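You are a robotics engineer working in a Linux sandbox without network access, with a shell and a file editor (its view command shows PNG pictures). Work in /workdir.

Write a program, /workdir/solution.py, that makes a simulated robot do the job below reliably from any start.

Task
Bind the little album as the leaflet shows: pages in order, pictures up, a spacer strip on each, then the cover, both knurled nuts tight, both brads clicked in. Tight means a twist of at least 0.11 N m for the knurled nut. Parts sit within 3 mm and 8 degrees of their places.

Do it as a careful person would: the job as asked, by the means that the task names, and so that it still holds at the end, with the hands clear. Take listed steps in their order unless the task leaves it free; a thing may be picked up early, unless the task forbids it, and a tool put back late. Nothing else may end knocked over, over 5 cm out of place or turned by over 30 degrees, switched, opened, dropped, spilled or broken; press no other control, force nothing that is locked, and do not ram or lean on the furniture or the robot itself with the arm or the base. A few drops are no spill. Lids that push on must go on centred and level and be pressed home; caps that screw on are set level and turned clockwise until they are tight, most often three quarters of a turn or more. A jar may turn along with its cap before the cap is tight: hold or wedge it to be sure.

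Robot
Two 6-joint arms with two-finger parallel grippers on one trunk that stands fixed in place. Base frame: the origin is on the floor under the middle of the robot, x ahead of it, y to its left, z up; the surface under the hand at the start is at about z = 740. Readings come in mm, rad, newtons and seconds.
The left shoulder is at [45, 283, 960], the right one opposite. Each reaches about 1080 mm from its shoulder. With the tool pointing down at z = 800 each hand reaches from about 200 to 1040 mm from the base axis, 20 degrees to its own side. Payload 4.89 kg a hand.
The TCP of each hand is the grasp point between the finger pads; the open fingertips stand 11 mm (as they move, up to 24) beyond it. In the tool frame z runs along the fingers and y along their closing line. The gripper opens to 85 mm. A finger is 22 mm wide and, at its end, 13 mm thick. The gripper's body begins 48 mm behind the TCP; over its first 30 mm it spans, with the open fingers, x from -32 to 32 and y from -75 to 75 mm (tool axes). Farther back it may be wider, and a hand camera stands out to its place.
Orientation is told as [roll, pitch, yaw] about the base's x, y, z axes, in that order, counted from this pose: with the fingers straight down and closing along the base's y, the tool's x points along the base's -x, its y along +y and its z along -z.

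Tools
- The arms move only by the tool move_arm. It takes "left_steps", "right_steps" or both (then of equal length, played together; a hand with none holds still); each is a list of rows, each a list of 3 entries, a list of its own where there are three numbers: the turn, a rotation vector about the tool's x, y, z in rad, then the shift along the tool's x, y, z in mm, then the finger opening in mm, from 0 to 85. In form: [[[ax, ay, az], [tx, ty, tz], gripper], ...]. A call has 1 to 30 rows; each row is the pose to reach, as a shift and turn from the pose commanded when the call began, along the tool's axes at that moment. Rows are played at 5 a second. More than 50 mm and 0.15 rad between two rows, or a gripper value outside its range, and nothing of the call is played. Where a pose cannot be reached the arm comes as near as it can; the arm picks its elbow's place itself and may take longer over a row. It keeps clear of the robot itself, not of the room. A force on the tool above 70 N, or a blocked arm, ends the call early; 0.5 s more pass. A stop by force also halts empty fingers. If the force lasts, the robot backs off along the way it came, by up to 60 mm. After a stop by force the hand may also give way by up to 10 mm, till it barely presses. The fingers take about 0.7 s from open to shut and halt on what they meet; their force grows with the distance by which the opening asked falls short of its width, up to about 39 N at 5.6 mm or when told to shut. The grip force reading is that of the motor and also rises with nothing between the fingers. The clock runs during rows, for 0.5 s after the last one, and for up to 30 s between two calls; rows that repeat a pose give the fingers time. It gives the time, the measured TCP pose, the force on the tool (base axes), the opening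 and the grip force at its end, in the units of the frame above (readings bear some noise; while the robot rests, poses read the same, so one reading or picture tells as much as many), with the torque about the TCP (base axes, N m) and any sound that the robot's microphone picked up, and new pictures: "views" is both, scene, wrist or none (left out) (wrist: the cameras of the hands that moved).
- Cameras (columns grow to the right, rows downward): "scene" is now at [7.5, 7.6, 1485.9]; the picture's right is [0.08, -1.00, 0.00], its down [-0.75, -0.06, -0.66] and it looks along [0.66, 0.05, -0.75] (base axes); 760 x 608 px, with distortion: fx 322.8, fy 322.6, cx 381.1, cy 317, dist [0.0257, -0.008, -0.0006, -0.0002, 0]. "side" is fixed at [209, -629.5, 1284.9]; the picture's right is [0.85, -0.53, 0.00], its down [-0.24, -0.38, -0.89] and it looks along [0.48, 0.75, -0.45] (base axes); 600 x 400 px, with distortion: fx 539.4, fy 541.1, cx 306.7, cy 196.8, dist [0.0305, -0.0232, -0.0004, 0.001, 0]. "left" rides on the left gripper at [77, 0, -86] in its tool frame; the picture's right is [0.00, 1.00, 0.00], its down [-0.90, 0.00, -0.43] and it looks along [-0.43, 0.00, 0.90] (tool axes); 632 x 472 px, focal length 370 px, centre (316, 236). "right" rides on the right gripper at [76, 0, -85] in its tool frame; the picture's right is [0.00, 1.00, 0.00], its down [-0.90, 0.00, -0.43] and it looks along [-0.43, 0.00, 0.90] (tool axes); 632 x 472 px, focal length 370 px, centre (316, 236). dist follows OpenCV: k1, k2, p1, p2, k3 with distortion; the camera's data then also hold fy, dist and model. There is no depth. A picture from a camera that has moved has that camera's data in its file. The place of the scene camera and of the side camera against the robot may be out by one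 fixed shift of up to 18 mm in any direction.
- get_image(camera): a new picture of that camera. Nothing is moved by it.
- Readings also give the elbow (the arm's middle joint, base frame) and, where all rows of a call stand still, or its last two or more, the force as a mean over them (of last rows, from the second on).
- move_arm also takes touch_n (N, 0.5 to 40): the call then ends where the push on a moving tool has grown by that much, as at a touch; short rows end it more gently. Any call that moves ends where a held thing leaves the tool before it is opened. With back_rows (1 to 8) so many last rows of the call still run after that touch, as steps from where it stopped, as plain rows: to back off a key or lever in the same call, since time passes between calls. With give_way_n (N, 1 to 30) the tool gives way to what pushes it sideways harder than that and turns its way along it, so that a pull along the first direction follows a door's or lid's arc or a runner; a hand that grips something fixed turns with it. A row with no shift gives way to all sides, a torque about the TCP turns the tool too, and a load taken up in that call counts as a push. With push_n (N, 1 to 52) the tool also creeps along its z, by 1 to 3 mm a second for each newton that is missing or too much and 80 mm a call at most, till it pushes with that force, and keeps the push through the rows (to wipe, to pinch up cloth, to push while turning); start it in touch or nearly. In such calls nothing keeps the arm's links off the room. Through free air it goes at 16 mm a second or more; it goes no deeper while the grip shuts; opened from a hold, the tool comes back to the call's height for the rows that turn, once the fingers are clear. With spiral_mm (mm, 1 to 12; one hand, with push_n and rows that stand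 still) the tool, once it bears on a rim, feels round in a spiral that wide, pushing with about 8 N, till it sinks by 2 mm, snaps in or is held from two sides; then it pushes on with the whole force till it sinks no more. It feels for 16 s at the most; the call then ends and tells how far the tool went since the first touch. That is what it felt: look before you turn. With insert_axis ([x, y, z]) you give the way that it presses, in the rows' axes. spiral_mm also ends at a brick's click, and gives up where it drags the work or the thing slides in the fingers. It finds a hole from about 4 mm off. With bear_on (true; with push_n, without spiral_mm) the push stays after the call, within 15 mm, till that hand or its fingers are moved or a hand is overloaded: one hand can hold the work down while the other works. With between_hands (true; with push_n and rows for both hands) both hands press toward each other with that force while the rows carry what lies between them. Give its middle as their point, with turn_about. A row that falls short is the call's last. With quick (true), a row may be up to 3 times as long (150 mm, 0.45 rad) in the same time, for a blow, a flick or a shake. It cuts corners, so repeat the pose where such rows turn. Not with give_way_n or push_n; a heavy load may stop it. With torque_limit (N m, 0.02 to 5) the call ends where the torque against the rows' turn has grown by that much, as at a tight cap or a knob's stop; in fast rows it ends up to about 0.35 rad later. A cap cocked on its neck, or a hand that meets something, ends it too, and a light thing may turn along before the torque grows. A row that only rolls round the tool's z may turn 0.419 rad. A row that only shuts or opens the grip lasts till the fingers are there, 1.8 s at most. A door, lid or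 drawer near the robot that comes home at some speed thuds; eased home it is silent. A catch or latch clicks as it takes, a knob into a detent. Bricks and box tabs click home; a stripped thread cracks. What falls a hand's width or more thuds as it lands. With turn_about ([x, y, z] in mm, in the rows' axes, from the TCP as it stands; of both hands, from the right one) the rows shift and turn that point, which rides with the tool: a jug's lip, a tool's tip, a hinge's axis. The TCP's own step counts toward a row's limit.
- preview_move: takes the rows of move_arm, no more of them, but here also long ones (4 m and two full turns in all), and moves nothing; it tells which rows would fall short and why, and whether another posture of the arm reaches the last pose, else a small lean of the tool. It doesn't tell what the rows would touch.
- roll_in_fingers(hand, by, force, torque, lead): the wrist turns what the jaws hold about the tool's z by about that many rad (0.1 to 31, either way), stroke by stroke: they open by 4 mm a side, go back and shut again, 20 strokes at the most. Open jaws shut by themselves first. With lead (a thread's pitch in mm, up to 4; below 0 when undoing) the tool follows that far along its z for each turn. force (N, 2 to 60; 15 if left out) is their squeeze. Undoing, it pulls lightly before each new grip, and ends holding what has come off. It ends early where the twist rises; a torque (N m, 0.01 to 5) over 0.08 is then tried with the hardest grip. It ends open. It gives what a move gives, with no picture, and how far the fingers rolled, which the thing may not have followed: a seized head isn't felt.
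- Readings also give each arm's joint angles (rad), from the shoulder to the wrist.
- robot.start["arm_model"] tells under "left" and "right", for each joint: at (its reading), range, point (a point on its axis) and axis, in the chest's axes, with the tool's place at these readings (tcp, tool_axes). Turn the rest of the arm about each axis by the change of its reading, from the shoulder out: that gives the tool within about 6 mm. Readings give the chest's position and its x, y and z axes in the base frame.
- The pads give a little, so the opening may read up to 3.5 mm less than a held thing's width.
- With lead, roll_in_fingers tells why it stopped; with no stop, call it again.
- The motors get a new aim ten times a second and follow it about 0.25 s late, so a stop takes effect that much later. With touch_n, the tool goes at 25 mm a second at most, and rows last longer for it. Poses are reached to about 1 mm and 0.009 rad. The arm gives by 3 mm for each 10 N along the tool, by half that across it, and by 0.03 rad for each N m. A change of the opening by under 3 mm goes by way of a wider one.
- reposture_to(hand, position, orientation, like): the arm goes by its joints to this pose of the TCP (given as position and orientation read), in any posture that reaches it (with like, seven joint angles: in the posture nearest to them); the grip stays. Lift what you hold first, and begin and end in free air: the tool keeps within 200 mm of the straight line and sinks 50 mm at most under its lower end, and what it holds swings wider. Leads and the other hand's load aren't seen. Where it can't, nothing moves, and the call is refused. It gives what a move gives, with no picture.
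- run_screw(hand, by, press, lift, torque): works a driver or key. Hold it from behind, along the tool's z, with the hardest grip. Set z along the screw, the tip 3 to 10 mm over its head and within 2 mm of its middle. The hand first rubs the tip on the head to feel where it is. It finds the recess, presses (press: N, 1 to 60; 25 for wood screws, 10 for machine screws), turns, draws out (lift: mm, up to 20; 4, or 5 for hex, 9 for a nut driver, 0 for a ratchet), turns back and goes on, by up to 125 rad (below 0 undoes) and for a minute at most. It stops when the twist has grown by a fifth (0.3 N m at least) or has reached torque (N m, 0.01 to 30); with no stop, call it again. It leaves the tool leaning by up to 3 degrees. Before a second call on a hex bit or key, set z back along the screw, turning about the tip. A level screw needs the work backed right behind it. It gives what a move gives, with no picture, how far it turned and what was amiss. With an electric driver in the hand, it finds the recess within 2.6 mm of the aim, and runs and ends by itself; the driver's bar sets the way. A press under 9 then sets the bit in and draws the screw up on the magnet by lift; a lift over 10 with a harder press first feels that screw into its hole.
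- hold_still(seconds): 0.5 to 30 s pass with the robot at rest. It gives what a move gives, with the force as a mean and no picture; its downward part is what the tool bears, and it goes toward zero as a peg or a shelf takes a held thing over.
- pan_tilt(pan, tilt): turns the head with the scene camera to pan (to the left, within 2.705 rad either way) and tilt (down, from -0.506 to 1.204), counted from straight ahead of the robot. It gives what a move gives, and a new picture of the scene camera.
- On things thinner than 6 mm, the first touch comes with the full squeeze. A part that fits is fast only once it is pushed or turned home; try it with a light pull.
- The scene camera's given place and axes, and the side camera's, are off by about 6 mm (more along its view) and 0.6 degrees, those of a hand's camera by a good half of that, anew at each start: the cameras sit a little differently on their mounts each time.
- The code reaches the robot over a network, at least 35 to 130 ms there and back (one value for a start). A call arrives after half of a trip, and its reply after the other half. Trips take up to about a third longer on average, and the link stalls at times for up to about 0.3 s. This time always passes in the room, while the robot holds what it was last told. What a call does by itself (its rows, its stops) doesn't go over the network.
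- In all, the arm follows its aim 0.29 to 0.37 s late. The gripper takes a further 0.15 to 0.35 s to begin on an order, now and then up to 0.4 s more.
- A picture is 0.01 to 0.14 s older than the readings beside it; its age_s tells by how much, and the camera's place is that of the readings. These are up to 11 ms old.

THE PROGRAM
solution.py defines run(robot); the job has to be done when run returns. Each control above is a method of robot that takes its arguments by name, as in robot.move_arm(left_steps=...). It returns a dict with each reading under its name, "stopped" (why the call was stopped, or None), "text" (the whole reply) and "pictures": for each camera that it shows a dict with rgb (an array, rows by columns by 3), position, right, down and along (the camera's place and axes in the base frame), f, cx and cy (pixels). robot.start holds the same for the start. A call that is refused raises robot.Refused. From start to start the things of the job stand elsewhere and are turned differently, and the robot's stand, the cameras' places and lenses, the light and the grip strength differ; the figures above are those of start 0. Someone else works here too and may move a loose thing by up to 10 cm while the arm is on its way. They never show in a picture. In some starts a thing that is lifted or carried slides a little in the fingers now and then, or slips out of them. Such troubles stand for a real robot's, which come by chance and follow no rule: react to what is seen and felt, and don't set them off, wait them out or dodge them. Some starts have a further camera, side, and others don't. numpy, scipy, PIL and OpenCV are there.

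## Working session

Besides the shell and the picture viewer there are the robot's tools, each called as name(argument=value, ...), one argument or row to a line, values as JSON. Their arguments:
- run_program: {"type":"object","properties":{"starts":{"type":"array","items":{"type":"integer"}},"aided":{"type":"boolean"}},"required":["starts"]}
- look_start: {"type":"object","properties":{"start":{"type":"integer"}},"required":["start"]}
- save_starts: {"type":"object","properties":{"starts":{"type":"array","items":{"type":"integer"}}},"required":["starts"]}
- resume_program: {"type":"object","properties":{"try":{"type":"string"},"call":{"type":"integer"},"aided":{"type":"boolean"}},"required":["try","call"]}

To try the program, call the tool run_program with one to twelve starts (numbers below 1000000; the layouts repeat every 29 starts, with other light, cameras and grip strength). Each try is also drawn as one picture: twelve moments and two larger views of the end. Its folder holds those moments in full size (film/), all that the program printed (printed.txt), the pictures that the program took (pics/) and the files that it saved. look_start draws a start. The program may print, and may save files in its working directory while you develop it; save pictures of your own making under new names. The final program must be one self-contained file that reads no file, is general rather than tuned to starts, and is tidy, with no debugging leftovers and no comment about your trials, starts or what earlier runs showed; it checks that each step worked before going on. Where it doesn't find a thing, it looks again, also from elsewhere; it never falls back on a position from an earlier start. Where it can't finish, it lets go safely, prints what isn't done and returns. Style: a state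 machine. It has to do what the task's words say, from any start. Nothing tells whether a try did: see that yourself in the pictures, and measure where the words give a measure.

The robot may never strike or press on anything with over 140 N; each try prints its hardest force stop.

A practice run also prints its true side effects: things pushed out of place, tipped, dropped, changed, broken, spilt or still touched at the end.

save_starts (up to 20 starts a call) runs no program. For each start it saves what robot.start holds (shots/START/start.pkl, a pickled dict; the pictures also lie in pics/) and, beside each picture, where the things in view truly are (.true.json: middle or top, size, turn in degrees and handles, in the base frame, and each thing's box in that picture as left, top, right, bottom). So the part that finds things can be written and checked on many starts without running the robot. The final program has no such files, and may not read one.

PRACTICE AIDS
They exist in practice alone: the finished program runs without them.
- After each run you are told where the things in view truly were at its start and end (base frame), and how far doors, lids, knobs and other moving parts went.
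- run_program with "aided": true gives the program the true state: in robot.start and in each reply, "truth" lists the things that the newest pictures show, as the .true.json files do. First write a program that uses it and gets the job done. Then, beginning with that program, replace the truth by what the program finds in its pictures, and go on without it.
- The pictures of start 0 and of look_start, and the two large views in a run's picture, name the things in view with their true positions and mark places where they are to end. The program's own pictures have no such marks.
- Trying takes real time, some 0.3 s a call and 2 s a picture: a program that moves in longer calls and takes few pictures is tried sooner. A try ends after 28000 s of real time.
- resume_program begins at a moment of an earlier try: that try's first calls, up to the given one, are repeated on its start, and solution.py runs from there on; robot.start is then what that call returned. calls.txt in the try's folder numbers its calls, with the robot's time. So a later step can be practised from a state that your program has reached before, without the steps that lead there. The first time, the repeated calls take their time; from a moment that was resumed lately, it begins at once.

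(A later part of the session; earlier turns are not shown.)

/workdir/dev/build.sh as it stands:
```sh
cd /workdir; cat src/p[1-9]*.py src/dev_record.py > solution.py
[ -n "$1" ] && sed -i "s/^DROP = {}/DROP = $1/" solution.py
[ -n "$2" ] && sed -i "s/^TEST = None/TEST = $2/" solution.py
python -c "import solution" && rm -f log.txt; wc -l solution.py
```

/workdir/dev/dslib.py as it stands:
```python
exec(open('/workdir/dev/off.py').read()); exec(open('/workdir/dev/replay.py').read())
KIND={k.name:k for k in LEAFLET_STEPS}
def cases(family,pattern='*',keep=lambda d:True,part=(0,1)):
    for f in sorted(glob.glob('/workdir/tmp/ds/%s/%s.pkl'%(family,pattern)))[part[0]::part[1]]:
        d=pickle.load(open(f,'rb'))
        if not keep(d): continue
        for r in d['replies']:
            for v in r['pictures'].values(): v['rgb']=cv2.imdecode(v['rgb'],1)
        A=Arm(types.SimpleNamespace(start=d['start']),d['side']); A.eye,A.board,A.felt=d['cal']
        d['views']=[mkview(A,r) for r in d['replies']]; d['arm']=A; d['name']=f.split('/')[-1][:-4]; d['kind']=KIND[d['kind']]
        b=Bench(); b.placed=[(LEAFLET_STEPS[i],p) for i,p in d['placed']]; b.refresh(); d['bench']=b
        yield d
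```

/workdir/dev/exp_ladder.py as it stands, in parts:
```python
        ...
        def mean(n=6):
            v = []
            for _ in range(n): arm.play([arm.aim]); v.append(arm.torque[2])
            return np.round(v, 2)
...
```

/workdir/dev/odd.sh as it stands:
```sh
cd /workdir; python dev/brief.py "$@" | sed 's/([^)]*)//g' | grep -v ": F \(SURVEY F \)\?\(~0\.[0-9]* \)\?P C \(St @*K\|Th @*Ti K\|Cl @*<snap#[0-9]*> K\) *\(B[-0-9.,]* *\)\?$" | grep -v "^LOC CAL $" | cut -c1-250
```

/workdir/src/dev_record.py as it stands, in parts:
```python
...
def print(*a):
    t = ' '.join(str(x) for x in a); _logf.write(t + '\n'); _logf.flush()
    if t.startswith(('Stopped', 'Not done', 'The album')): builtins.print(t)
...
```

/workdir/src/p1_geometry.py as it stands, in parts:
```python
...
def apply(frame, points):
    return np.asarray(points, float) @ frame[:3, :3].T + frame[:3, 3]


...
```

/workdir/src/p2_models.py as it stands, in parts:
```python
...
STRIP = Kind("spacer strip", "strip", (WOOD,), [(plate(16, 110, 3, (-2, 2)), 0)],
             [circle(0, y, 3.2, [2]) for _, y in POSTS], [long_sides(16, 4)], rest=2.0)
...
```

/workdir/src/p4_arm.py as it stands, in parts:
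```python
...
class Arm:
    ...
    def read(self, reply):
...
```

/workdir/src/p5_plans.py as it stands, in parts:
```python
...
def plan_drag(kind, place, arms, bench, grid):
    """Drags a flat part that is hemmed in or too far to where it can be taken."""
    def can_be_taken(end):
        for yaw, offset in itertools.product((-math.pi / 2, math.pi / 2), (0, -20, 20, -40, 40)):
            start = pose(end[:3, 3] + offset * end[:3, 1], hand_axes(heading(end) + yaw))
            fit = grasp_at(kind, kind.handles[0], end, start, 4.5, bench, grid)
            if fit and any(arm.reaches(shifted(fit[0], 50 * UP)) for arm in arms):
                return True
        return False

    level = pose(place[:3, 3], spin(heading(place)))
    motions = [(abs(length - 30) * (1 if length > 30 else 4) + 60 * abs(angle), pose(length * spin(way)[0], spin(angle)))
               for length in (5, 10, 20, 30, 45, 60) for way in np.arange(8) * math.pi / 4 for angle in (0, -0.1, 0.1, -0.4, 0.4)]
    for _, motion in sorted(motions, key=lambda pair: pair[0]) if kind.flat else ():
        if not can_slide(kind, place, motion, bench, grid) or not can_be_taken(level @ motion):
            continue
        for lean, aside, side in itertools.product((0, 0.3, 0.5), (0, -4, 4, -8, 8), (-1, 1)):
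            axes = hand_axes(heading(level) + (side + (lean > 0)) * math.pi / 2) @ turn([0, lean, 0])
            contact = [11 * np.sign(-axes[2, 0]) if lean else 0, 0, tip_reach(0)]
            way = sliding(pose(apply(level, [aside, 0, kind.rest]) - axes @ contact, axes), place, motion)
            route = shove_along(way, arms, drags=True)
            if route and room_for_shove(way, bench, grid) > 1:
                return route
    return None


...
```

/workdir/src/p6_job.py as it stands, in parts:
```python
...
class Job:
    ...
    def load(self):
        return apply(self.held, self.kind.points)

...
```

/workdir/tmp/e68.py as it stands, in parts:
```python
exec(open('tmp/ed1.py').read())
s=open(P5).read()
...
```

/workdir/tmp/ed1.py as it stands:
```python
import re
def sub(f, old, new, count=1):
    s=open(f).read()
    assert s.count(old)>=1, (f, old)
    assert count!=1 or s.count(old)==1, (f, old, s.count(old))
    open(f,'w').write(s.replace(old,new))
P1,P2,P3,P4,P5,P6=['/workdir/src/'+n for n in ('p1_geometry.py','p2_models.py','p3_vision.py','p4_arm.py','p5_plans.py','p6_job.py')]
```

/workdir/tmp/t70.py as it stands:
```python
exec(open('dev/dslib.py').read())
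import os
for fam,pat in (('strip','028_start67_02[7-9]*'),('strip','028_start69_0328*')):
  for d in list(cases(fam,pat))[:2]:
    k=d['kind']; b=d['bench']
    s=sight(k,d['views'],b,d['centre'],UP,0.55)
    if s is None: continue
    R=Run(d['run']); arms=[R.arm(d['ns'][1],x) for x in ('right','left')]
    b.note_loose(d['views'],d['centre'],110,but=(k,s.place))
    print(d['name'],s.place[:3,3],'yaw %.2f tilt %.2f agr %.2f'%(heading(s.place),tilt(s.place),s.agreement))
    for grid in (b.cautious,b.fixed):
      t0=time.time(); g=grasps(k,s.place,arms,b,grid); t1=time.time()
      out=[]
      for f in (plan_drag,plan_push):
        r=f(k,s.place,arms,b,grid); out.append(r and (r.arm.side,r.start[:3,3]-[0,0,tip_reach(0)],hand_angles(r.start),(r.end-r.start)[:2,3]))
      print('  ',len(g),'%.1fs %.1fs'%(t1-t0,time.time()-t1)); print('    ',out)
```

look_start(
  start=9,
)

```text
time_s: 0.0
left_position: [698.7, 232.4, 1019.6]
left_orientation: [0.0, 0.0, 0.0]
left_wrist_force: [0.3, 0.6, -0.4]
left_wrist_torque: [-0.01, -0.03, 0.01]
left_grip_width: 85.1
left_grip_force: 0.2
left_joint angles: [0.084, 0.412, 0.0, 1.386, 1.798, 1.571, 0.084]
left_elbow: [228.2, 398.6, 1350.7]
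right_position: [673.5, -382.8, 1027.0]
right_orientation: [0.0, 0.0, 0.0]
right_wrist_force: [-0.5, 0.4, 0.1]
right_wrist_torque: [0.0, 0.02, 0.0]
right_grip_width: 85.7
right_grip_force: 0.1
right_joint angles: [-0.159, 0.286, 0.0, 1.538, 1.824, 1.571, -0.159]
right_elbow: [180.4, -432.0, 1368.4]
chest position: [0.1, -0.1, 959.9]
chest axes: [[1.0, 0.0, 0.0], [0.0, 1.0, 0.0], [0.0, 0.0, 1.0]]
head pan, tilt: [0.077, 0.84]
pictures: runs/029_start9/pics/000_scene.png, runs/029_start9/pics/000_right.png, runs/029_start9/pics/000_left.png, runs/029_start9/pics/000_side.png
```

View /workdir/runs/029_start9/pics/000_side.png

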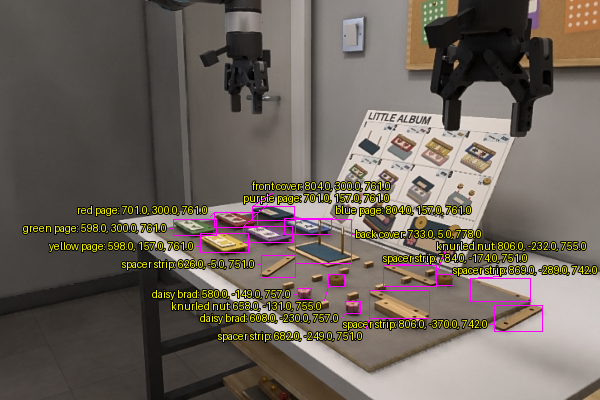

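View /workdir/runs/029_start9/pics/000_right.png

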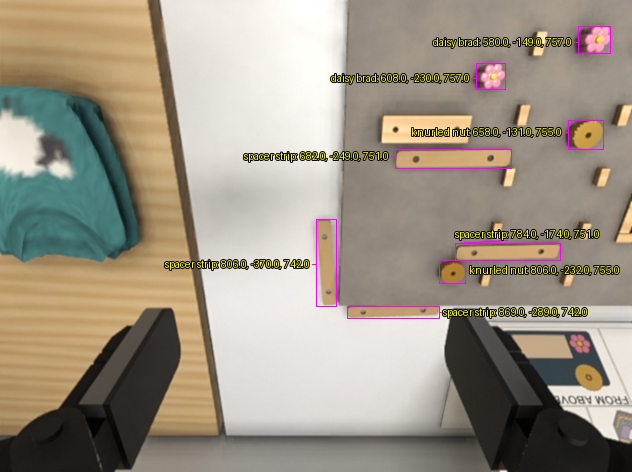

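```bash
cd /workdir && cat shots/9/pics/000_scene.true.json | head -60; python - <<'EOF'
import json,glob,numpy as np
for s in range(29):
    T={}
    for f in glob.glob(f'shots/{s}/pics/*.true.json'):
        for t in json.load(open(f))['things']: T[t['name'],tuple(t.get('centre') or t.get('top'))]=t
    B=np.array([t for t in T.values() if t['name']=='purple page'][0]['centre'])+[32,-152,-12.]
    print(s,[(t['name'],np.round(np.array(t['centre'])-B)[:2].tolist(),t.get('size'),t.get('yaw')) for t in T.values() if 'leaf' in t['name']], [np.round(np.array(t['centre'])-B).tolist() for t in T.values() if 'strip' in t['name'] and (t['centre'][0]-B[0]>115 or t['centre'][2]<B[2])])
EOF
```

```text
{"time_s": 0.0, "things": [{"name": "red page", "centre": [701.0, 300.0, 761.0], "size": [110.0, 56.0, 7.0], "yaw": -90.0, "tilt": 0, "foot_top_z": [758.0, 765.0], "box": [275, 296, 315, 312]}, {"name": "spacer strip", "centre": [626.0, -5.0, 751.0], "size": [110.0, 16.0, 4.0], "yaw": -151.0, "tilt": 0, "foot_top_z": [749.0, 753.0], "box": [386, 317, 408, 346]}, {"name": "yellow page", "centre": [598.0, 157.0, 761.0], "size": [110.0, 56.0, 7.0], "yaw": -90.0, "tilt": 0, "foot_top_z": [758.0, 765.0], "box": [316, 324, 359, 343]}, {"name": "spacer strip", "centre": [869.0, -289.0, 742.0], "size": [110.0, 16.0, 4.0], "yaw": -88.0, "tilt": 0, "foot_top_z": [740.0, 744.0], "box": [469, 277, 504, 282]}, {"name": "blue page", "centre": [804.0, 157.0, 761.0], "size": [110.0, 56.0, 7.0], "yaw": -90.0, "tilt": 0, "foot_top_z": [758.0, 765.0], "box": [329, 276, 366, 291]}, {"name": "spacer strip", "centre": [806.0, -370.0, 742.0], "size": [110.0, 16.0, 4.0], "yaw": -176.0, "tilt": 0, "foot_top_z": [740.0, 744.0], "box": [509, 282, 523, 308]}, {"name": "green page", "centre": [598.0, 300.0, 761.0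], "size": [110.0, 56.0, 7.0], "yaw": -90.0, "tilt": 0, "foot_top_z": [758.0, 765.0], "box": [264, 322, 309, 340]}, {"name": "spacer strip", "centre": [682.0, -249.0, 751.0], "size": [110.0, 16.0, 4.0], "yaw": -89.0, "tilt": 0, "foot_top_z": [749.0, 753.0], "box": [463, 317, 503, 324]}, {"name": "purple page", "centre": [701.0, 157.0, 761.0], "size": [110.0, 56.0, 7.0], "yaw": -90.0, "tilt": 0, "foot_top_z": [758.0, 765.0], "box": [323, 299, 363, 315]}, {"name": "spacer strip", "centre": [784.0, -174.0, 751.0], "size": [110.0, 16.0, 4.0], "yaw": -89.0, "tilt": 0, "foot_top_z": [749.0, 753.0], "box": [436, 291, 472, 297]}, {"name": "front cover", "centre": [804.0, 300.0, 761.0], "size": [110.0, 56.0, 6.0], "yaw": -90.0, "tilt": 0, "foot_top_z": [758.0, 764.0], "box": [284, 273, 322, 288]}, {"name": "knurled nut", "centre": [658.0, -131.0, 755.0], "size": [23.0, 23.0, 12.0], "yaw": -149.0, "tilt": 0, "foot_top_z": [749.0, 761.0], "box": [437, 319, 446, 328]}, {"name": "knurled nut", "centre": [806.0, -232.0, 755.0], "size": [23.0, 23.0, 12.0], "yaw": -129.0, "tilt": 0, "foot_top_z": [749.0, 761.0], "box": [468, 286, 476, 293]}, {"name": "daisy brad", "centre": [608.0, -230.0, 757.0], "size": [21.0, 18.0, 16.0], "yaw": -143.0, "tilt": 0, "foot_top_z": [749.0, 765.0], "box": [475, 335, 483, 343]}, {"name": "daisy brad", "centre": [580.0, -149.0, 757.0], "size": [21.0, 18.0, 16.0], "yaw": 29.0, "tilt": 0, "foot_top_z": [749.0, 765.0], "box": [446, 341, 454, 349]}, {"name": "back cover", "centre": [733.0, 5.0, 778.0], "size": [110.0, 56.0, 58.0], "yaw": -90.0, "tilt": 0, "foot_top_z": [749.0, 807.0], "box": [376, 284, 413, 310]}]}0 [] [[61.0, -370.0, -1.0]]
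1 [] []
2 [] [[-42.0, -402.0, -7.0]]
3 [] [[-126.0, -389.0, -2.0]]
4 [] [[-219.0, -17.0, -7.0], [52.0, -390.0, -1.0]]
5 [] []
6 [] []
7 [] []
8 [] [[-108.0, -388.0, -1.0], [18.0, -390.0, -2.0], [119.0, -314.0, 2.0]]
9 [] [[136.0, -294.0, -7.0], [73.0, -375.0, -7.0]]
10 [] []
11 [] [[118.0, -314.0, 2.0], [-51.0, -392.0, -2.0]]
12 [] []
13 [] [[-6.0, -399.0, -2.0]]
14 [] []
15 [] [[-2.0, -381.0, -1.0], [-103.0, -383.0, -1.0]]
16 [] [[-92.0, -378.0, -2.0]]
17 [] [[-6.0, -414.0, -7.0]]
18 [] [[140.0, -279.0, -2.0]]
19 [] [[-126.0, -386.0, -7.0], [117.0, -308.0, 2.0]]
20 [] []
21 [] [[-3.0, -413.0, -7.0]]
22 [] [[-6.0, -399.0, -2.0]]
23 [] [[-116.0, -388.0, -7.0]]
24 [] []
25 [] [[122.0, -305.0, 2.0], [37.0, -414.0, -7.0]]
26 [] []
27 [] [[-101.0, -400.0, -2.0]]
28 [] [[-39.0, -402.0, -2.0]]
```

```bash
cd /workdir && cat > tmp/e69.py <<'EOF'
exec(open('tmp/ed1.py').read())
sub(P5,'''        for lean, aside, side in itertools.product((0, 0.3, 0.5), (0, -4, 4, -8, 8), (-1, 1)):''','''        for along, lean, aside, side in itertools.product((0, -25, 25), (0, 0.3, 0.5), (0, -4, 4, -8, 8), (-1, 1)):''')
sub(P5,'''apply(level, [aside, 0, kind.rest])''','''apply(level, [aside, along, kind.rest])''')
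EOF
python tmp/e69.py; python tmp/t70.py; python - <<'EOF'
exec(open('/workdir/dev/off.py').read())
print([ (k.name,k.marks[0].mean(0)) for k in (STRIP,)])
EOF
```

```text
028_start67_0270 [ 140.48 -292.32   -7.  ] yaw 0.04 tilt 0.00 agr 0.90
   0 0.3s 9.1s
     [('right', array([ 141.54, -317.29,   -5.  ]), array([-1.53,  0.  ,  0.  ]), array([  1.9 , -44.96])), None]
   0 0.3s 4.6s
     [('right', array([ 140.48, -292.32,   -5.  ]), array([-1.53,  0.  ,  0.  ]), array([29.97,  1.26])), ('right', array([ 137.49, -221.38,   -8.1 ]), array([0.04, 0.  , 0.  ]), array([  2.32, -54.95]))]
028_start67_0272 [ 139.86 -292.51   -7.  ] yaw 0.05 tilt 0.00 agr 0.86
   0 0.3s 8.9s
     [('right', array([ 141.  , -317.48,   -5.  ]), array([-1.53,  0.  ,  0.  ]), array([  2.06, -44.95])), None]
   0 0.3s 4.9s
     [('right', array([ 139.86, -292.51,   -5.  ]), array([-1.53,  0.  ,  0.  ]), array([29.97,  1.37])), ('right', array([ 140.61, -221.4 ,   -8.1 ]), array([0.05, 0.  , 0.  ]), array([  2.51, -54.94]))]
028_start69_0328 [ 134.85 -299.73   -4.98] yaw 0.01 tilt 0.47 agr 0.95
   0 0.4s 5.9s
     [None, None]
   0 0.3s 13.8s
     [('right', array([ 142.85, -299.63,   -2.98]), array([1.58, 0.  , 0.  ]), array([30.  ,  0.36])), ('right', array([ 137.99, -228.6 ,   -8.1 ]), array([0.01, 0.  , 0.  ]), array([  0.91, -74.99]))]
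[('spacer strip', array([ -0., -36.,   2.]))]
```

```bash
cd /workdir && sh dev/build.sh && (OMP_NUM_THREADS=1 OPENBLAS_NUM_THREADS=1 nohup python tmp/t9.py > tmp/t9.out 2>&1 &)
```

```text
1903 solution.py
```

run_program(
  starts=[67,62,70,77,76,83,63,64],
  aided=true,
)

```text
start 67: the program ran to its end; ended at 694 s after 234 calls; force stops 0; side effects: none; picture: runs/030_start67/film.png
truly, at the start (base frame, mm): red page middle [701.0, 300.0, 761.0], turned -90.0 degrees; spacer strip middle [626.0, -5.0, 751.0], turned -151.0 degrees; yellow page middle [598.0, 157.0, 761.0], turned -90.0 degrees; spacer strip middle [869.0, -289.0, 742.0], turned -88.0 degrees; blue page middle [804.0, 157.0, 761.0], turned -90.0 degrees; spacer strip middle [806.0, -370.0, 742.0], turned -176.0 degrees; green page middle [598.0, 300.0, 761.0], turned -90.0 degrees; spacer strip middle [682.0, -249.0, 751.0], turned -89.0 degrees; purple page middle [701.0, 157.0, 761.0], turned -90.0 degrees; spacer strip middle [784.0, -174.0, 751.0], turned -89.0 degrees; front cover middle [804.0, 300.0, 761.0], turned -90.0 degrees; knurled nut middle [658.0, -131.0, 755.0], turned -149.0 degrees; knurled nut middle [806.0, -232.0, 755.0], turned -129.0 degrees; daisy brad middle [608.0, -230.0, 757.0], turned -143.0 degrees; daisy brad middle [580.0, -149.0, 757.0], turned 29.0 degrees; back cover middle [733.0, 5.0, 778.0], turned -90.0 degrees
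truly, at the end (base frame, mm): red page middle [732.0, 5.0, 758.0], turned -90.0 degrees; spacer strip middle [752.0, 5.0, 760.0], turned -90.0 degrees; yellow page middle [732.0, 5.0, 765.0], turned -90.0 degrees; spacer strip middle [971.0, -417.0, 742.0], turned -71.0 degrees; blue page middle [732.0, 4.0, 772.0], turned -89.0 degrees; spacer strip middle [806.0, -370.0, 742.0], turned -176.0 degrees; green page middle [733.0, 6.0, 779.0], turned -90.0 degrees; spacer strip middle [753.0, 6.0, 774.0], turned -90.0 degrees; purple page middle [701.0, 157.0, 761.0], turned -90.0 degrees; spacer strip middle [752.0, 5.0, 767.0], turned -90.0 degrees; front cover middle [804.0, 300.0, 761.0], turned -90.0 degrees; knurled nut middle [658.0, -131.0, 755.0], turned -149.0 degrees; knurled nut middle [806.0, -232.0, 755.0], turned -129.0 degrees; daisy brad middle [608.0, -230.0, 757.0], turned -143.0 degrees; daisy brad middle [580.0, -149.0, 757.0], turned 29.0 degrees; folded teal baby t-shirt middle [707.0, -656.0, 770.0], turned -89.0 degrees
Stopped in CARRY: row 1 steps farther than a row can; nothing moved
Not done: spacer strip, purple page, spacer strip, front cover, knurled nut, knurled nut, daisy brad, daisy brad

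start 62: the program ran to its end; ended at 1127 s after 479 calls; force stops 1, the hardest at 70 N; side effects: none; picture: runs/030_start62/film.png
truly, at the start (base frame, mm): red page middle [601.0, 200.0, 761.0], turned -90.0 degrees; spacer strip middle [531.0, -465.0, 749.0], turned -40.0 degrees; yellow page middle [498.0, 57.0, 761.0], turned -90.0 degrees; spacer strip middle [414.0, -112.0, 742.0], turned 93.0 degrees; blue page middle [704.0, 57.0, 761.0], turned -90.0 degrees; spacer strip middle [685.0, -485.0, 748.0], turned -80.0 degrees; green page middle [498.0, 200.0, 761.0], turned -90.0 degrees; spacer strip middle [614.0, -398.0, 751.0], turned -76.0 degrees; purple page middle [601.0, 57.0, 761.0], turned -90.0 degrees; spacer strip middle [723.0, -197.0, 760.0], turned -107.0 degrees; front cover middle [704.0, 200.0, 761.0], turned -90.0 degrees; knurled nut middle [577.0, -171.0, 755.0], turned 60.0 degrees; knurled nut middle [480.0, -121.0, 755.0], turned -17.0 degrees; daisy brad middle [757.0, -357.0, 757.0], turned -149.0 degrees; daisy brad middle [453.0, -428.0, 757.0], turned 136.0 degrees; back cover middle [633.0, -95.0, 778.0], turned -90.0 degrees
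truly, at the end (base frame, mm): red page middle [633.0, -93.0, 758.0], turned -90.0 degrees; spacer strip middle [652.0, -93.0, 781.0], turned -90.0 degrees; yellow page middle [632.0, -93.0, 765.0], turned -90.0 degrees; spacer strip middle [652.0, -94.0, 767.0], turned 90.0 degrees; blue page middle [633.0, -93.0, 772.0], turned -90.0 degrees; spacer strip middle [653.0, -94.0, 788.0], turned 91.0 degrees; green page middle [633.0, -93.0, 779.0], turned -90.0 degrees; spacer strip middle [653.0, -93.0, 774.0], turned -90.0 degrees; purple page middle [632.0, -94.0, 786.0], turned -89.0 degrees; spacer strip middle [652.0, -93.0, 760.0], turned -90.0 degrees; front cover middle [633.0, -94.0, 793.0], turned -89.0 degrees; knurled nut middle [653.0, -129.0, 801.0], turned -20.0 degrees; knurled nut middle [652.0, -57.0, 801.0], turned -101.0 degrees; daisy brad middle [619.0, -135.0, 798.0], turned -152.0 degrees; daisy brad middle [619.0, -53.0, 798.0], turned 150.0 degrees; folded teal baby t-shirt middle [607.0, -756.0, 770.0], turned -89.0 degrees
The album is bound.

start 70: the program ran to its end; ended at 1002 s after 425 calls; force stops 0; side effects: none; picture: runs/030_start70/film.png
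truly, at the start (base frame, mm): red page middle [651.0, 250.0, 761.0], turned -90.0 degrees; spacer strip middle [507.0, -169.0, 751.0], turned 71.0 degrees; yellow page middle [548.0, 107.0, 761.0], turned -90.0 degrees; spacer strip middle [586.0, -13.0, 751.0], turned 154.0 degrees; blue page middle [754.0, 107.0, 761.0], turned -90.0 degrees; spacer strip middle [731.0, -265.0, 751.0], turned -90.0 degrees; green page middle [548.0, 250.0, 761.0], turned -90.0 degrees; spacer strip middle [736.0, -151.0, 760.0], turned 174.0 degrees; purple page middle [651.0, 107.0, 761.0], turned -90.0 degrees; spacer strip middle [528.0, -209.0, 760.0], turned 81.0 degrees; front cover middle [754.0, 250.0, 761.0], turned -90.0 degrees; knurled nut middle [761.0, -125.0, 755.0], turned -80.0 degrees; knurled nut middle [480.0, -307.0, 755.0], turned 99.0 degrees; daisy brad middle [528.0, -365.0, 757.0], turned -148.0 degrees; daisy brad middle [570.0, -339.0, 757.0], turned 103.0 degrees; back cover middle [683.0, -45.0, 778.0], turned -90.0 degrees
truly, at the end (base frame, mm): red page middle [683.0, -45.0, 758.0], turned -90.0 degrees; spacer strip middle [702.0, -45.0, 774.0], turned 90.0 degrees; yellow page middle [683.0, -44.0, 765.0], turned -90.0 degrees; spacer strip middle [702.0, -44.0, 760.0], turned 90.0 degrees; blue page middle [682.0, -45.0, 772.0], turned -90.0 degrees; spacer strip middle [703.0, -45.0, 788.0], turned -90.0 degrees; green page middle [682.0, -44.0, 779.0], turned -90.0 degrees; spacer strip middle [702.0, -45.0, 767.0], turned -90.0 degrees; purple page middle [682.0, -44.0, 786.0], turned -90.0 degrees; spacer strip middle [702.0, -45.0, 781.0], turned 90.0 degrees; front cover middle [682.0, -45.0, 793.0], turned -90.0 degrees; knurled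 nut middle [702.0, -80.0, 801.0], turned -154.0 degrees; knurled nut middle [702.0, -8.0, 801.0], turned 32.0 degrees; daisy brad middle [668.0, -4.0, 798.0], turned -150.0 degrees; daisy brad middle [668.0, -86.0, 798.0], turned 150.0 degrees; folded teal baby t-shirt middle [657.0, -706.0, 770.0], turned -89.0 degrees
The album is bound.

start 77: the program ran to its end; ended at 1018 s after 425 calls; force stops 0; side effects: none; picture: runs/030_start77/film.png
truly, at the start (base frame, mm): red page middle [751.0, 250.0, 761.0], turned -90.0 degrees; spacer strip middle [597.0, -303.0, 751.0], turned 46.0 degrees; yellow page middle [648.0, 107.0, 761.0], turned -90.0 degrees; spacer strip middle [686.0, -161.0, 758.0], turned -169.0 degrees; blue page middle [854.0, 107.0, 761.0], turned -90.0 degrees; spacer strip middle [657.0, -431.0, 742.0], turned 0.0 degrees; green page middle [648.0, 250.0, 761.0], turned -90.0 degrees; spacer strip middle [900.0, -353.0, 751.0], turned -28.0 degrees; purple page middle [751.0, 107.0, 761.0], turned -90.0 degrees; spacer strip middle [752.0, -210.0, 751.0], turned 132.0 degrees; front cover middle [854.0, 250.0, 761.0], turned -90.0 degrees; knurled nut middle [872.0, -53.0, 755.0], turned 167.0 degrees; knurled nut middle [812.0, -446.0, 746.0], turned -94.0 degrees; daisy brad middle [871.0, -253.0, 757.0], turned 8.0 degrees; daisy brad middle [710.0, -89.0, 757.0], turned -170.0 degrees; folded teal baby t-shirt middle [757.0, -706.0, 770.0], turned -89.0 degrees
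truly, at the end (base frame, mm): red page middle [777.0, -46.0, 758.0], turned -89.0 degrees; spacer strip middle [797.0, -47.0, 774.0], turned 90.0 degrees; yellow page middle [778.0, -47.0, 765.0], turned -89.0 degrees; spacer strip middle [797.0, -45.0, 760.0], turned -90.0 degrees; blue page middle [777.0, -46.0, 772.0], turned -89.0 degrees; spacer strip middle [797.0, -46.0, 788.0], turned 90.0 degrees; green page middle [776.0, -46.0, 779.0], turned -90.0 degrees; spacer strip middle [797.0, -47.0, 781.0], turned -90.0 degrees; purple page middle [777.0, -47.0, 786.0], turned -90.0 degrees; spacer strip middle [796.0, -45.0, 767.0], turned 91.0 degrees; front cover middle [777.0, -45.0, 793.0], turned -90.0 degrees; knurled nut middle [797.0, -82.0, 801.0], turned 67.0 degrees; knurled nut middle [797.0, -10.0, 801.0], turned -118.0 degrees; daisy brad middle [763.0, -87.0, 798.0], turned 89.0 degrees; daisy brad middle [763.0, -5.0, 798.0], turned 150.0 degrees; folded teal baby t-shirt middle [757.0, -706.0, 770.0], turned -89.0 degrees
The album is bound.

start 76: the program ran to its end; ended at 1096 s after 449 calls; force stops 0; side effects: none; picture: runs/030_start76/film.png
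truly, at the start (base frame, mm): red page middle [751.0, 200.0, 761.0], turned -90.0 degrees; spacer strip middle [663.0, -64.0, 751.0], turned 57.0 degrees; yellow page middle [648.0, 57.0, 761.0], turned -90.0 degrees; spacer strip middle [625.0, -391.0, 751.0], turned 160.0 degrees; blue page middle [854.0, 57.0, 761.0], turned -90.0 degrees; spacer strip middle [923.0, -374.0, 747.0], turned -107.0 degrees; green page middle [648.0, 200.0, 761.0], turned -90.0 degrees; spacer strip middle [866.0, -206.0, 760.0], turned 65.0 degrees; purple page middle [751.0, 57.0, 761.0], turned -90.0 degrees; spacer strip middle [862.0, -306.0, 756.0], turned -168.0 degrees; front cover middle [854.0, 200.0, 761.0], turned -90.0 degrees; knurled nut middle [863.0, -142.0, 755.0], turned 129.0 degrees; knurled nut middle [839.0, -417.0, 755.0], turned -105.0 degrees; daisy brad middle [596.0, -232.0, 757.0], turned 65.0 degrees; daisy brad middle [615.0, -285.0, 757.0], turned 19.0 degrees; album project board middle [743.0, -95.0, 750.0], turned -90.0 degrees
truly, at the end (base frame, mm): red page middle [783.0, -95.0, 758.0], turned -90.0 degrees; spacer strip middle [803.0, -94.0, 760.0], turned 90.0 degrees; yellow page middle [782.0, -95.0, 765.0], turned -90.0 degrees; spacer strip middle [803.0, -95.0, 788.0], turned -91.0 degrees; blue page middle [783.0, -95.0, 772.0], turned -89.0 degrees; spacer strip middle [803.0, -94.0, 781.0], turned -89.0 degrees; green page middle [783.0, -95.0, 779.0], turned -89.0 degrees; spacer strip middle [803.0, -95.0, 767.0], turned 91.0 degrees; purple page middle [783.0, -95.0, 786.0], turned -89.0 degrees; spacer strip middle [803.0, -94.0, 774.0], turned -89.0 degrees; front cover middle [783.0, -96.0, 792.0], turned -91.0 degrees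; knurled nut middle [803.0, -59.0, 801.0], turned 37.0 degrees; knurled nut middle [803.0, -131.0, 801.0], turned 173.0 degrees; daisy brad middle [769.0, -137.0, 798.0], turned 91.0 degrees; daisy brad middle [770.0, -55.0, 798.0], turned 30.0 degrees; folded teal baby t-shirt middle [757.0, -756.0, 770.0], turned -89.0 degrees
The album is bound.

start 83: the program ran to its end; ended at 1075 s after 456 calls; force stops 0; side effects: none; picture: runs/030_start83/film.png
truly, at the start (base frame, mm): red page middle [701.0, 400.0, 761.0], turned -90.0 degrees; spacer strip middle [557.0, 135.0, 751.0], turned -117.0 degrees; yellow page middle [598.0, 257.0, 761.0], turned -90.0 degrees; spacer strip middle [576.0, -79.0, 758.0], turned 139.0 degrees; blue page middle [804.0, 257.0, 761.0], turned -90.0 degrees; spacer strip middle [647.0, 63.0, 751.0], turned -102.0 degrees; green page middle [598.0, 400.0, 761.0], turned -90.0 degrees; spacer strip middle [855.0, -200.0, 751.0], turned -59.0 degrees; purple page middle [701.0, 257.0, 761.0], turned -90.0 degrees; spacer strip middle [770.0, -309.0, 742.0], turned 29.0 degrees; front cover middle [804.0, 400.0, 761.0], turned -90.0 degrees; knurled nut middle [709.0, -161.0, 755.0], turned 29.0 degrees; knurled nut middle [597.0, -187.0, 755.0], turned 159.0 degrees; daisy brad middle [548.0, 21.0, 757.0], turned -26.0 degrees; daisy brad middle [831.0, 44.0, 757.0], turned 43.0 degrees; album project board middle [693.0, 105.0, 750.0], turned -90.0 degrees
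truly, at the end (base frame, mm): red page middle [733.0, 104.0, 758.0], turned -89.0 degrees; spacer strip middle [753.0, 104.0, 767.0], turned -91.0 degrees; yellow page middle [733.0, 105.0, 765.0], turned -90.0 degrees; spacer strip middle [753.0, 105.0, 774.0], turned 89.0 degrees; blue page middle [732.0, 105.0, 772.0], turned -90.0 degrees; spacer strip middle [752.0, 104.0, 760.0], turned -91.0 degrees; green page middle [733.0, 105.0, 779.0], turned -90.0 degrees; spacer strip middle [753.0, 105.0, 788.0], turned -90.0 degrees; purple page middle [732.0, 105.0, 786.0], turned -90.0 degrees; spacer strip middle [752.0, 105.0, 781.0], turned 90.0 degrees; front cover middle [733.0, 105.0, 793.0], turned -90.0 degrees; knurled nut middle [753.0, 141.0, 801.0], turned -43.0 degrees; knurled nut middle [753.0, 69.0, 801.0], turned 112.0 degrees; daisy brad middle [719.0, 146.0, 798.0], turned -30.0 degrees; daisy brad middle [719.0, 64.0, 798.0], turned 30.0 degrees; folded teal baby t-shirt middle [707.0, -556.0, 770.0], turned -89.0 degrees
The album is bound.

start 63: the program ran to its end; ended at 1104 s after 452 calls; force stops 0; side effects: none; picture: runs/030_start63/film.png
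truly, at the start (base frame, mm): red page middle [701.0, 300.0, 761.0], turned -90.0 degrees; spacer strip middle [610.0, -20.0, 751.0], turned 41.0 degrees; yellow page middle [598.0, 157.0, 761.0], turned -90.0 degrees; spacer strip middle [724.0, -270.0, 751.0], turned -82.0 degrees; blue page middle [804.0, 157.0, 761.0], turned -90.0 degrees; spacer strip middle [672.0, -347.0, 751.0], turned 86.0 degrees; green page middle [598.0, 300.0, 761.0], turned -90.0 degrees; spacer strip middle [583.0, -374.0, 749.0], turned 99.0 degrees; purple page middle [701.0, 157.0, 761.0], turned -90.0 degrees; spacer strip middle [691.0, -173.0, 757.0], turned 146.0 degrees; front cover middle [804.0, 300.0, 761.0], turned -90.0 degrees; knurled nut middle [792.0, -400.0, 746.0], turned 166.0 degrees; knurled nut middle [834.0, -34.0, 755.0], turned -20.0 degrees; daisy brad middle [780.0, -85.0, 757.0], turned 23.0 degrees; daisy brad middle [791.0, -46.0, 757.0], turned 21.0 degrees; album project board middle [693.0, 5.0, 750.0], turned -90.0 degrees
truly, at the end (base frame, mm): red page middle [731.0, 6.0, 758.0], turned -89.0 degrees; spacer strip middle [751.0, 8.0, 760.0], turned 91.0 degrees; yellow page middle [731.0, 8.0, 765.0], turned -89.0 degrees; spacer strip middle [751.0, 8.0, 774.0], turned -88.0 degrees; blue page middle [731.0, 7.0, 772.0], turned -89.0 degrees; spacer strip middle [751.0, 6.0, 781.0], turned 91.0 degrees; green page middle [731.0, 8.0, 779.0], turned -90.0 degrees; spacer strip middle [751.0, 7.0, 788.0], turned 91.0 degrees; purple page middle [731.0, 7.0, 786.0], turned -89.0 degrees; spacer strip middle [751.0, 8.0, 767.0], turned -90.0 degrees; front cover middle [732.0, 6.0, 793.0], turned -89.0 degrees; knurled nut middle [751.0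, 43.0, 801.0], turned 164.0 degrees; knurled nut middle [752.0, -29.0, 802.0], turned -71.0 degrees; daisy brad middle [718.0, -35.0, 798.0], turned -31.0 degrees; daisy brad middle [717.0, 47.0, 798.0], turned 29.0 degrees; folded teal baby t-shirt middle [708.0, -656.0, 770.0], turned -89.0 degrees
The album is bound.

start 64: the program ran to its end; ended at 1062 s after 442 calls; force stops 0; side effects: none; picture: runs/030_start64/film.png
truly, at the start (base frame, mm): red page middle [651.0, 350.0, 761.0], turned -90.0 degrees; spacer strip middle [685.0, -187.0, 751.0], turned -1.0 degrees; yellow page middle [548.0, 207.0, 761.0], turned -90.0 degrees; spacer strip middle [648.0, -95.0, 751.0], turned 160.0 degrees; blue page middle [754.0, 207.0, 761.0], turned -90.0 degrees; spacer strip middle [507.0, -232.0, 751.0], turned 54.0 degrees; green page middle [548.0, 350.0, 761.0], turned -90.0 degrees; spacer strip middle [753.0, -267.0, 751.0], turned -85.0 degrees; purple page middle [651.0, 207.0, 761.0], turned -90.0 degrees; spacer strip middle [731.0, -164.0, 751.0], turned 167.0 degrees; front cover middle [754.0, 350.0, 761.0], turned -90.0 degrees; knurled nut middle [543.0, 55.0, 755.0], turned -165.0 degrees; knurled nut middle [615.0, -14.0, 755.0], turned 116.0 degrees; daisy brad middle [570.0, 105.0, 757.0], turned -70.0 degrees; daisy brad middle [460.0, -94.0, 748.0], turned -95.0 degrees; album project board middle [643.0, 55.0, 750.0], turned -90.0 degrees
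truly, at the end (base frame, mm): red page middle [681.0, 56.0, 758.0], turned -90.0 degrees; spacer strip middle [700.0, 57.0, 774.0], turned 90.0 degrees; yellow page middle [680.0, 57.0, 765.0], turned -90.0 degrees; spacer strip middle [700.0, 56.0, 760.0], turned 90.0 degrees; blue page middle [680.0, 57.0, 772.0], turned -90.0 degrees; spacer strip middle [700.0, 56.0, 788.0], turned 90.0 degrees; green page middle [680.0, 56.0, 779.0], turned -90.0 degrees; spacer strip middle [700.0, 56.0, 781.0], turned -90.0 degrees; purple page middle [680.0, 57.0, 786.0], turned -90.0 degrees; spacer strip middle [700.0, 56.0, 767.0], turned 90.0 degrees; front cover middle [680.0, 56.0, 793.0], turned -90.0 degrees; knurled nut middle [700.0, 92.0, 801.0], turned 128.0 degrees; knurled nut middle [700.0, 20.0, 801.0], turned 50.0 degrees; daisy brad middle [666.0, 97.0, 798.0], turned -90.0 degrees; daisy brad middle [666.0, 15.0, 798.0], turned -90.0 degrees; folded teal baby t-shirt middle [657.0, -606.0, 770.0], turned -89.0 degrees
The album is bound.
```

```bash
cd /workdir; cat tmp/t9.out; sh dev/odd.sh runs/030_start67 runs/030_start62; tail -75 runs/030_start67/log.txt | cut -c1-330
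```

```text
0 [733. 105.] r:L s:Rl0.4>80,-30>R y:L s:R b:L s:R g:L s:~R>-20,-150>R p:L s:~R>30,-310>R f:L n:R n:R r:R r:R 30s
1 [833. -95.] r:Ll0.2 s:Ll0.5>-90,50>R y:R s:R b:Ll0.2 s:R g:Ll0.2 s:~R>50,-150>R p:R s:Ro14 f:Ll0.2 n:R n:R r:~!Rl0.2p>80,-150>R r:R 43s
2 [833.   5.] r:L s:R y:L s:~R>-80,-150>R b:L s:R g:L s:~R>-80,-150>R p:L s:R f:L n:Rl0.2>60,-150>R n:R>-120,-150>L r:R r:R 34s
3 [733.  55.] r:L s:Rl0.1 y:L s:R b:L s:Ro14 g:L s:R p:L s:~R>-10,-310>R f:L n:R n:R r:R r:~R 62s
4 [633. -95.] r:L s:~R>80,-50>R y:L s:drag[-7.  7.]>Ro-30n>-150,40>R b:L s:R g:L s:~R>-140,-280>R p:L s:~R>50,-310>R f:L n:R n:R r:R r:R 65s
5 [733.   5.] r:L s:R y:L s:~R>-60,-150>R b:L s:R g:L s:R p:L s:~R>-150,-300>R f:L n:R n:R r:Rn r:R 34s
6 [683.  55.] r:L s:R y:L s:Ro40n>50,-150>R b:L s:R g:L s:R p:L s:R f:L n:R n:R r:R r:Rl0.2 45s
7 [633.   5.] r:L s:R y:L s:R b:L s:R g:L s:R p:L s:R f:L n:R n:R r:R r:R 35s
8 [833. 105.] r:L s:~Rl0.5>-90,-50>L y:L s:Ro21>-60,-150>L b:L s:Rl0.1>-60,-150>L g:L s:~R>-60,-150>L p:L s:~R>-60,-150>L f:L n:Rl0.2>-90,-50>L n:R>-60,-150>L r:R r:Lo-5 46s
9 [733.   5.] r:L s:R y:L s:R b:L s:Ro21 g:L s:drag[ 22. -20.]>Ro21 p:L s:drag[  2. -30.]>R f:L n:R n:R r:R r:R 36s
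10 [733.   5.] r:L s:R y:L s:Ro7 b:L s:R g:L s:R p:L s:~R>-10,-310>R f:L n:R n:R r:R r:R 33s
11 [683.   5.] r:L s:R y:L s:R b:L s:R g:L s:R p:L s:~R>-10,-310>R f:L n:R n:~Rl0.2>50,-310>R r:R r:R 34s
12 [683. -45.] r:Lo7 s:R y:L s:Ro-7 b:L s:drag[-28.  10.]>R g:L s:R p:L s:R f:L n:R n:R r:Ro-5 r:R 28s
13 [733. 105.] r:L s:Ro7 y:L s:Ro21 b:L s:R g:L s:R p:L s:~R>-10,-310>R f:L n:R n:R r:L r:R 31s
14 [683. -95.] r:L s:Ro14n y:Lo-7n s:R b:L s:~R>-60,-150>R g:L s:R p:L s:L f:L n:R n:R r:R r:R 39s
15 [633. -95.] r:L s:R y:L s:~R>-120,-150>R b:L s:R g:L s:~R>0,-310>R p:L s:~R>-150,-300>R f:L n:R n:!R r:R r:R 83s
16 [683.  55.] r:L s:R y:L s:R b:L s:R g:L s:R p:L s:~R>-10,-310>R f:L n:R n:~!Rl0.2>70,-250>R r:R r:R 58s
17 [683. -95.] r:L s:Ro14 y:L s:~R>-90,-50>R b:L s:~R>-110,-150>R g:L s:R p:L s:R f:L n:R n:R r:R r:R 69s
18 [783. -95.] r:L s:R y:L s:~R>60,-150>R b:L s:~R>60,-250>R g:L s:~Ro-14>70,-260>R p:L s:R f:L n:R n:R r:R r:R 43s
19 [783. -45.] r:L s:~R>-140,-50>R y:L s:Ro-7 b:L s:R g:L s:Ro-7 p:L s:Rn f:L n:R n:R r:R r:~R 58s
20 [733.   5.] r:L s:R y:L s:R b:L s:~R>-120,-150>R g:L s:R p:L s:R f:L n:R n:R r:R r:R 29s
21 [633. -45.] r:L s:R y:L s:R b:L s:R g:L s:R p:L s:R f:L n:R n:R r:~Rp r:R 19s
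22 [833.  55.] r:L s:L y:L s:Rl0.1 b:L s:Rl0.1 g:L s:~R>-60,-150>L p:L s:~R>-60,-150>L f:L n:R>-50,-150>L n:R>-60,-150>L r:~Rl0.2 r:R 27s
23 [683.   5.] r:L s:Ro14 y:L s:R b:L s:R g:L s:R p:L s:Ro14 f:L n:R n:R r:R r:R 18s
24 [833. -95.] r:Ll0.2 s:Ll0.4>-90,0>R y:R s:~R>-120,-150>R b:Ll0.2 s:~R>50,-150>R g:Ll0.2 s:R p:R s:~R>-10,-310>R f:Ll0.2 n:R n:R r:R r:Rl0.2 22s
25 [733. 105.] r:L s:R y:L s:R b:L s:~R>-120,-150>R g:L s:Ro7 p:L s:R f:L n:R n:R r:R r:R 18s
26 [833. 105.] r:L s:L y:L s:Rl0.4>-90,-20>L b:L s:L g:L s:L p:L s:R>-10,-150>L f:L n:!Rl0.4>-10,-150>L n:R>-120,-150>L r:Rl0.4>-10,-150>R r:R>-10,-150>L 32s
27 [833.  55.] r:L s:~R>-50,-150>L y:L s:~R>-120,-60>L b:L s:L g:L s:~R>-60,-150>L p:L s:~R>-60,-150>L f:L n:Rl0.4>-90,10>L n:R>-60,-150>L r:R r:~Rl0.4 27s
28 [733.  55.] r:L s:R y:L s:Ro30>-10,-250>R b:L s:R g:L s:R p:L s:~R>-10,-310>R f:L n:R n:R r:R r:Rl0.2 25s
== runs/030_start67
   #202 t578 r n25 g0  [944.8, -335.1, 969.5] [-0.007, 0.0, 1.715] w 0.0 17.8 F [-0.5, -0.9, 0.0] Tz -0.01 
   #203 t579 r n16 g0  [944.7, -334.2, 969.1] [-0.005, 0.0, 1.78] w 0.0 18.1 F [-0.4, 0.5, -0.6] Tz -0.01 
   #204 t580 r n5 g0  [945.0, -334.3, 822.8] [-0.004, -0.002, 1.808] w 0.0 17.6 F [-0.1, -0.3, -0.5] Tz 0.01 
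   #205 t585 r n19 g0 {'touch_n': 3} [945.0, -333.3, 767.8] [-0.004, -0.002, 1.808] w 0.0 18.4 F [0.5, 0.1, -0.4] Tz -0.02 ['stopped in row 19 (right hand): the force on the tool changed by as much as was asked; the commanded pose now ']
   #206 t589 r n16 g0 {'push_n': 4} [954.3, -361.8, 767.8] [-0.009, -0.003, 1.843] w 0.0 12.7 F [-0.4, 1.7, 4.7] Tz 0.0 
FIND spacer strip #207
   #207 t590 r n2 g0  [954.0, -363.2, 794.8] [-0.007, -0.003, 1.841] w 0.0 17.8 F [-0.5, -0.4, 0.1] Tz 0.0 
   #208 t595 r n25 g28 {'views': 'wrist'} [991.7, -378.1, 945.5] [0.131, -0.06, -1.101] w 28.1 0.0 F [-0.2, 0.2, -1.0] Tz -0.04 
   #209 t597 r n5 g28 {'views': 'wrist'} [906.5, -408.0, 858.1] [-0.009, 0.003, -1.29] w 28.1 0.0 F [0.4, 0.3, 1.2] Tz -0.01 
 * seen spacer strip at [ 225.54 -365.77   -7.97] yaw 0.32 tilt 0.80 level False agr 0.93
PLAN spacer strip #210
 * shove True [ 225.54 -365.77   18.23] [1.89 0.   0.  ] [ 235.09 -394.21   18.23]
SHOVE spacer strip #210
   #210 t606 r n27 g0  [955.3, -362.7, 782.4] [0.0, 0.007, 1.889] w 0.0 17.8 F [0.5, -0.5, 0.1] Tz 0.01 
   #211 t608 r n7 g0 {'touch_n': 3} [955.5, -362.8, 768.0] [0.0, 0.007, 1.889] w 0.0 12.3 F [-0.8, -1.0, 0.2] Tz -0.01 ['stopped in row 7 (right hand): the force on the tool changed by as much as was asked; the commanded pose now l']
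   #212 t611 r n15 g0 {'push_n': 4} [965.4, -390.3, 767.9] [-0.002, 0.003, 1.89] w 0.0 12.3 F [0.0, 1.4, 4.0] Tz 0.0 
FIND spacer strip #213
   #213 t612 r n2 g0  [964.3, -391.8, 793.5] [0.0, 0.005, 1.89] w 0.0 17.7 F [0.0, 0.1, 0.1] Tz -0.03 
   #214 t618 r n25 g28 {'views': 'wrist'} [996.2, -402.1, 882.8] [0.188, -0.05, -1.256] w 27.9 0.1 F [-0.2, 0.0, 0.1] Tz -0.03 
   #215 t620 r n4 g28 {'views': 'wrist'} [917.7, -434.1, 873.4] [0.001, -0.004, -1.252] w 27.9 0.2 F [0.5, 0.4, -0.3] Tz 0.01 
 * seen spacer strip at [ 235.23 -393.36   -6.04] yaw 0.32 tilt 0.71 level False agr 0.90
PLAN spacer strip #216
 * shove True [ 231.43 -394.62   20.16] [-1.25  0.    0.  ] [ 240.84 -423.1    20.16]
SHOVE spacer strip #216
   #216 t652 r n6 g0  [961.3, -391.3, 785.5] [-0.002, -0.002, -1.258] w 0.0 18.0 F [0.6, -0.2, -0.3] Tz 0.01 
   #217 t654 r n7 g0 {'touch_n': 3} [962.4, -392.3, 767.8] [-0.002, -0.002, -1.258] w 0.0 17.6 F [-0.2, 0.3, 0.4] Tz 0.04 ['stopped in row 7 (right hand): the force on the tool changed by as much as was asked; the commanded pose now l']
   #218 t658 r n15 g0 {'push_n': 4} [971.1, -420.2, 767.8] [0.002, 0.0, -1.258] w 0.0 12.9 F [0.3, 1.4, 3.2] Tz 0.0 
FIND spacer strip #219
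   #219 t659 r n2 g0  [971.2, -421.0, 793.5] [0.0, -0.002, -1.258] w 0.0 18.3 F [0.3, 0.2, -0.4] Tz 0.01 
   #220 t660 r n4 g28 {'views': 'wrist'} [1003.5, -417.6, 878.0] [0.21, -0.129, -1.028] w 27.9 0.1 F [-0.2, -0.7, -0.4] Tz 0.03 
   #221 t662 r n4 g28 {'views': 'wrist'} [941.1, -474.7, 866.8] [0.0, 0.002, -1.015] w 27.9 0.0 F [-0.7, 0.2, 0.4] Tz -0.02 
 * seen spacer strip at [ 244.34 -420.24   -7.  ] yaw 0.33 tilt 0.00 level True agr 0.88
PLAN spacer strip #222
 * plan right at [ 242.06 -413.62   15.44] ang [-1.24  0.    0.  ] w 16.0 open 28.0 cost 1.2 -> seat [20.   0.  31.5] yaw 0.00 tilt 0.00
PICK spacer strip #222
   #222 t666 r n4 g28 {'views': 'wrist'} [972.5, -410.4, 796.3] [-0.002, 0.003, -1.248] w 27.9 0.1 F [-0.1, -0.4, -0.8] Tz -0.01 
 * before [-0.3  -0.28  0.  ] 0.000 0.920
   #223 t668 r n2 g28  [971.5, -410.6, 795.6] [-0.002, 0.003, -1.248] w 27.9 0.1 F [-0.7, -1.2, -0.4] Tz -0.02 
   #224 t670 r n11 g28 {'touch_n': 3} [971.3, -411.8, 763.9] [-0.003, 0.003, -1.246] w 27.9 0.1 F [0.4, -0.2, -0.4] Tz 0.01 
   #225 t672 r n2 g28  [972.2, -410.0, 765.0] [-0.002, 0.003, -1.246] w 27.9 0.0 F [0.5, -0.1, 0.2] Tz -0.02 
   #226 t673 r n2 g28  [971.3, -410.9, 764.0] [-0.002, 0.003, -1.248] w 27.9 0.0 F [-0.2, 0.3, -0.3] Tz 0.02 
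   #227 t674 r n1 g8  [971.1, -410.9, 764.5] [0.003, -0.009, -1.246] w 16.0 16.4 F [-1.3, 0.0, 0.9] Tz 0.0 
CARRY spacer strip #228
   #228 t677 r n11 g8  [968.8, -411.0, 898.0] [0.005, -0.009, -1.248] w 16.0 15.8 F [-0.2, 0.7, 0.3] Tz 0.02 
Traceback (most recent call last):
  File "solution.py", line 1838, in g
    try: return f(self)
                ~^^^^^^
  File "solution.py", line 1634, in carry
    arm.travel(hover, bench, self.load(), views="wrist")
    ~~~~~~~~~~^^^^^^^^^^^^^^^^^^^^^^^^^^^^^^^^^^^^^^^^^^
  File "solution.py", line 1010, in travel
    return self.play(frames[1:] + [target], **options)
           ~~~~~~~~~^^^^^^^^^^^^^^^^^^^^^^^^^^^^^^^^^^
  File "solution.py", line 940, in play
    self.read(self.robot.move_arm(**{self.side + "_steps": rows}, **options, **({"views": views} if views else {})))
              ~~~~~~~~~~~~~~~~~~~^^^^^^^^^^^^^^^^^^^^^^^^^^^^^^^^^^^^^^^^^^^^^^^^^^^^^^^^^^^^^^^^^^^^^^^^^^^^^^^^^^
  File "solution.py", line 1858, in call
    r = f(**kw)
Refused: row 1 steps farther than a row can; nothing moved

Stopped in CARRY: row 1 steps farther than a row can; nothing moved
GIVE_UP spacer strip #229
Not done: spacer strip, purple page, spacer strip, front cover, knurled nut, knurled nut, daisy brad, daisy brad
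   #229 t682 r n25 g8 {'touch_n': 3} [969.8, -410.9, 822.2] [0.003, -0.007, -1.248] w 16.0 15.5 F [0.5, 0.6, -0.1] Tz 0.01 
   #230 t687 r n20 g8 {'touch_n': 3} [969.1, -410.7, 764.4] [0.003, -0.007, -1.248] w 16.0 16.0 F [0.9, 0.0, 1.8] Tz 0.02 
   #231 t689 r n1 g24  [969.1, -410.6, 763.9] [0.003, -0.007, -1.248] w 24.2 0.0 F [0.3, 0.4, 0.8] Tz -0.02 
   #232 t690 r n3 g24  [969.5, -411.7, 796.1] [0.003, -0.009, -1.248] w 24.2 0.0 F [0.6, 0.6, 0.3] Tz 0.0 
   #233 t694 r n14 g24  [528.7, -434.4, 963.9] [0.005, -0.011, -0.011] w 24.2 0.0 F [0.6, -0.2, -0.8] Tz -0.01 
cpu 154.064333345Traceback (most recent call last):
  File "/workdir/dev/brief.py", line 6, in <module>
    for l in open('/workdir/runs/'+run+'/log.txt'):
             ~~~~^^^^^^^^^^^^^^^^^^^^^^^^^^^^^^^^^
FileNotFoundError: [Errno 2] No such file or directory: '/workdir/runs/runs/030_start67/log.txt'
```

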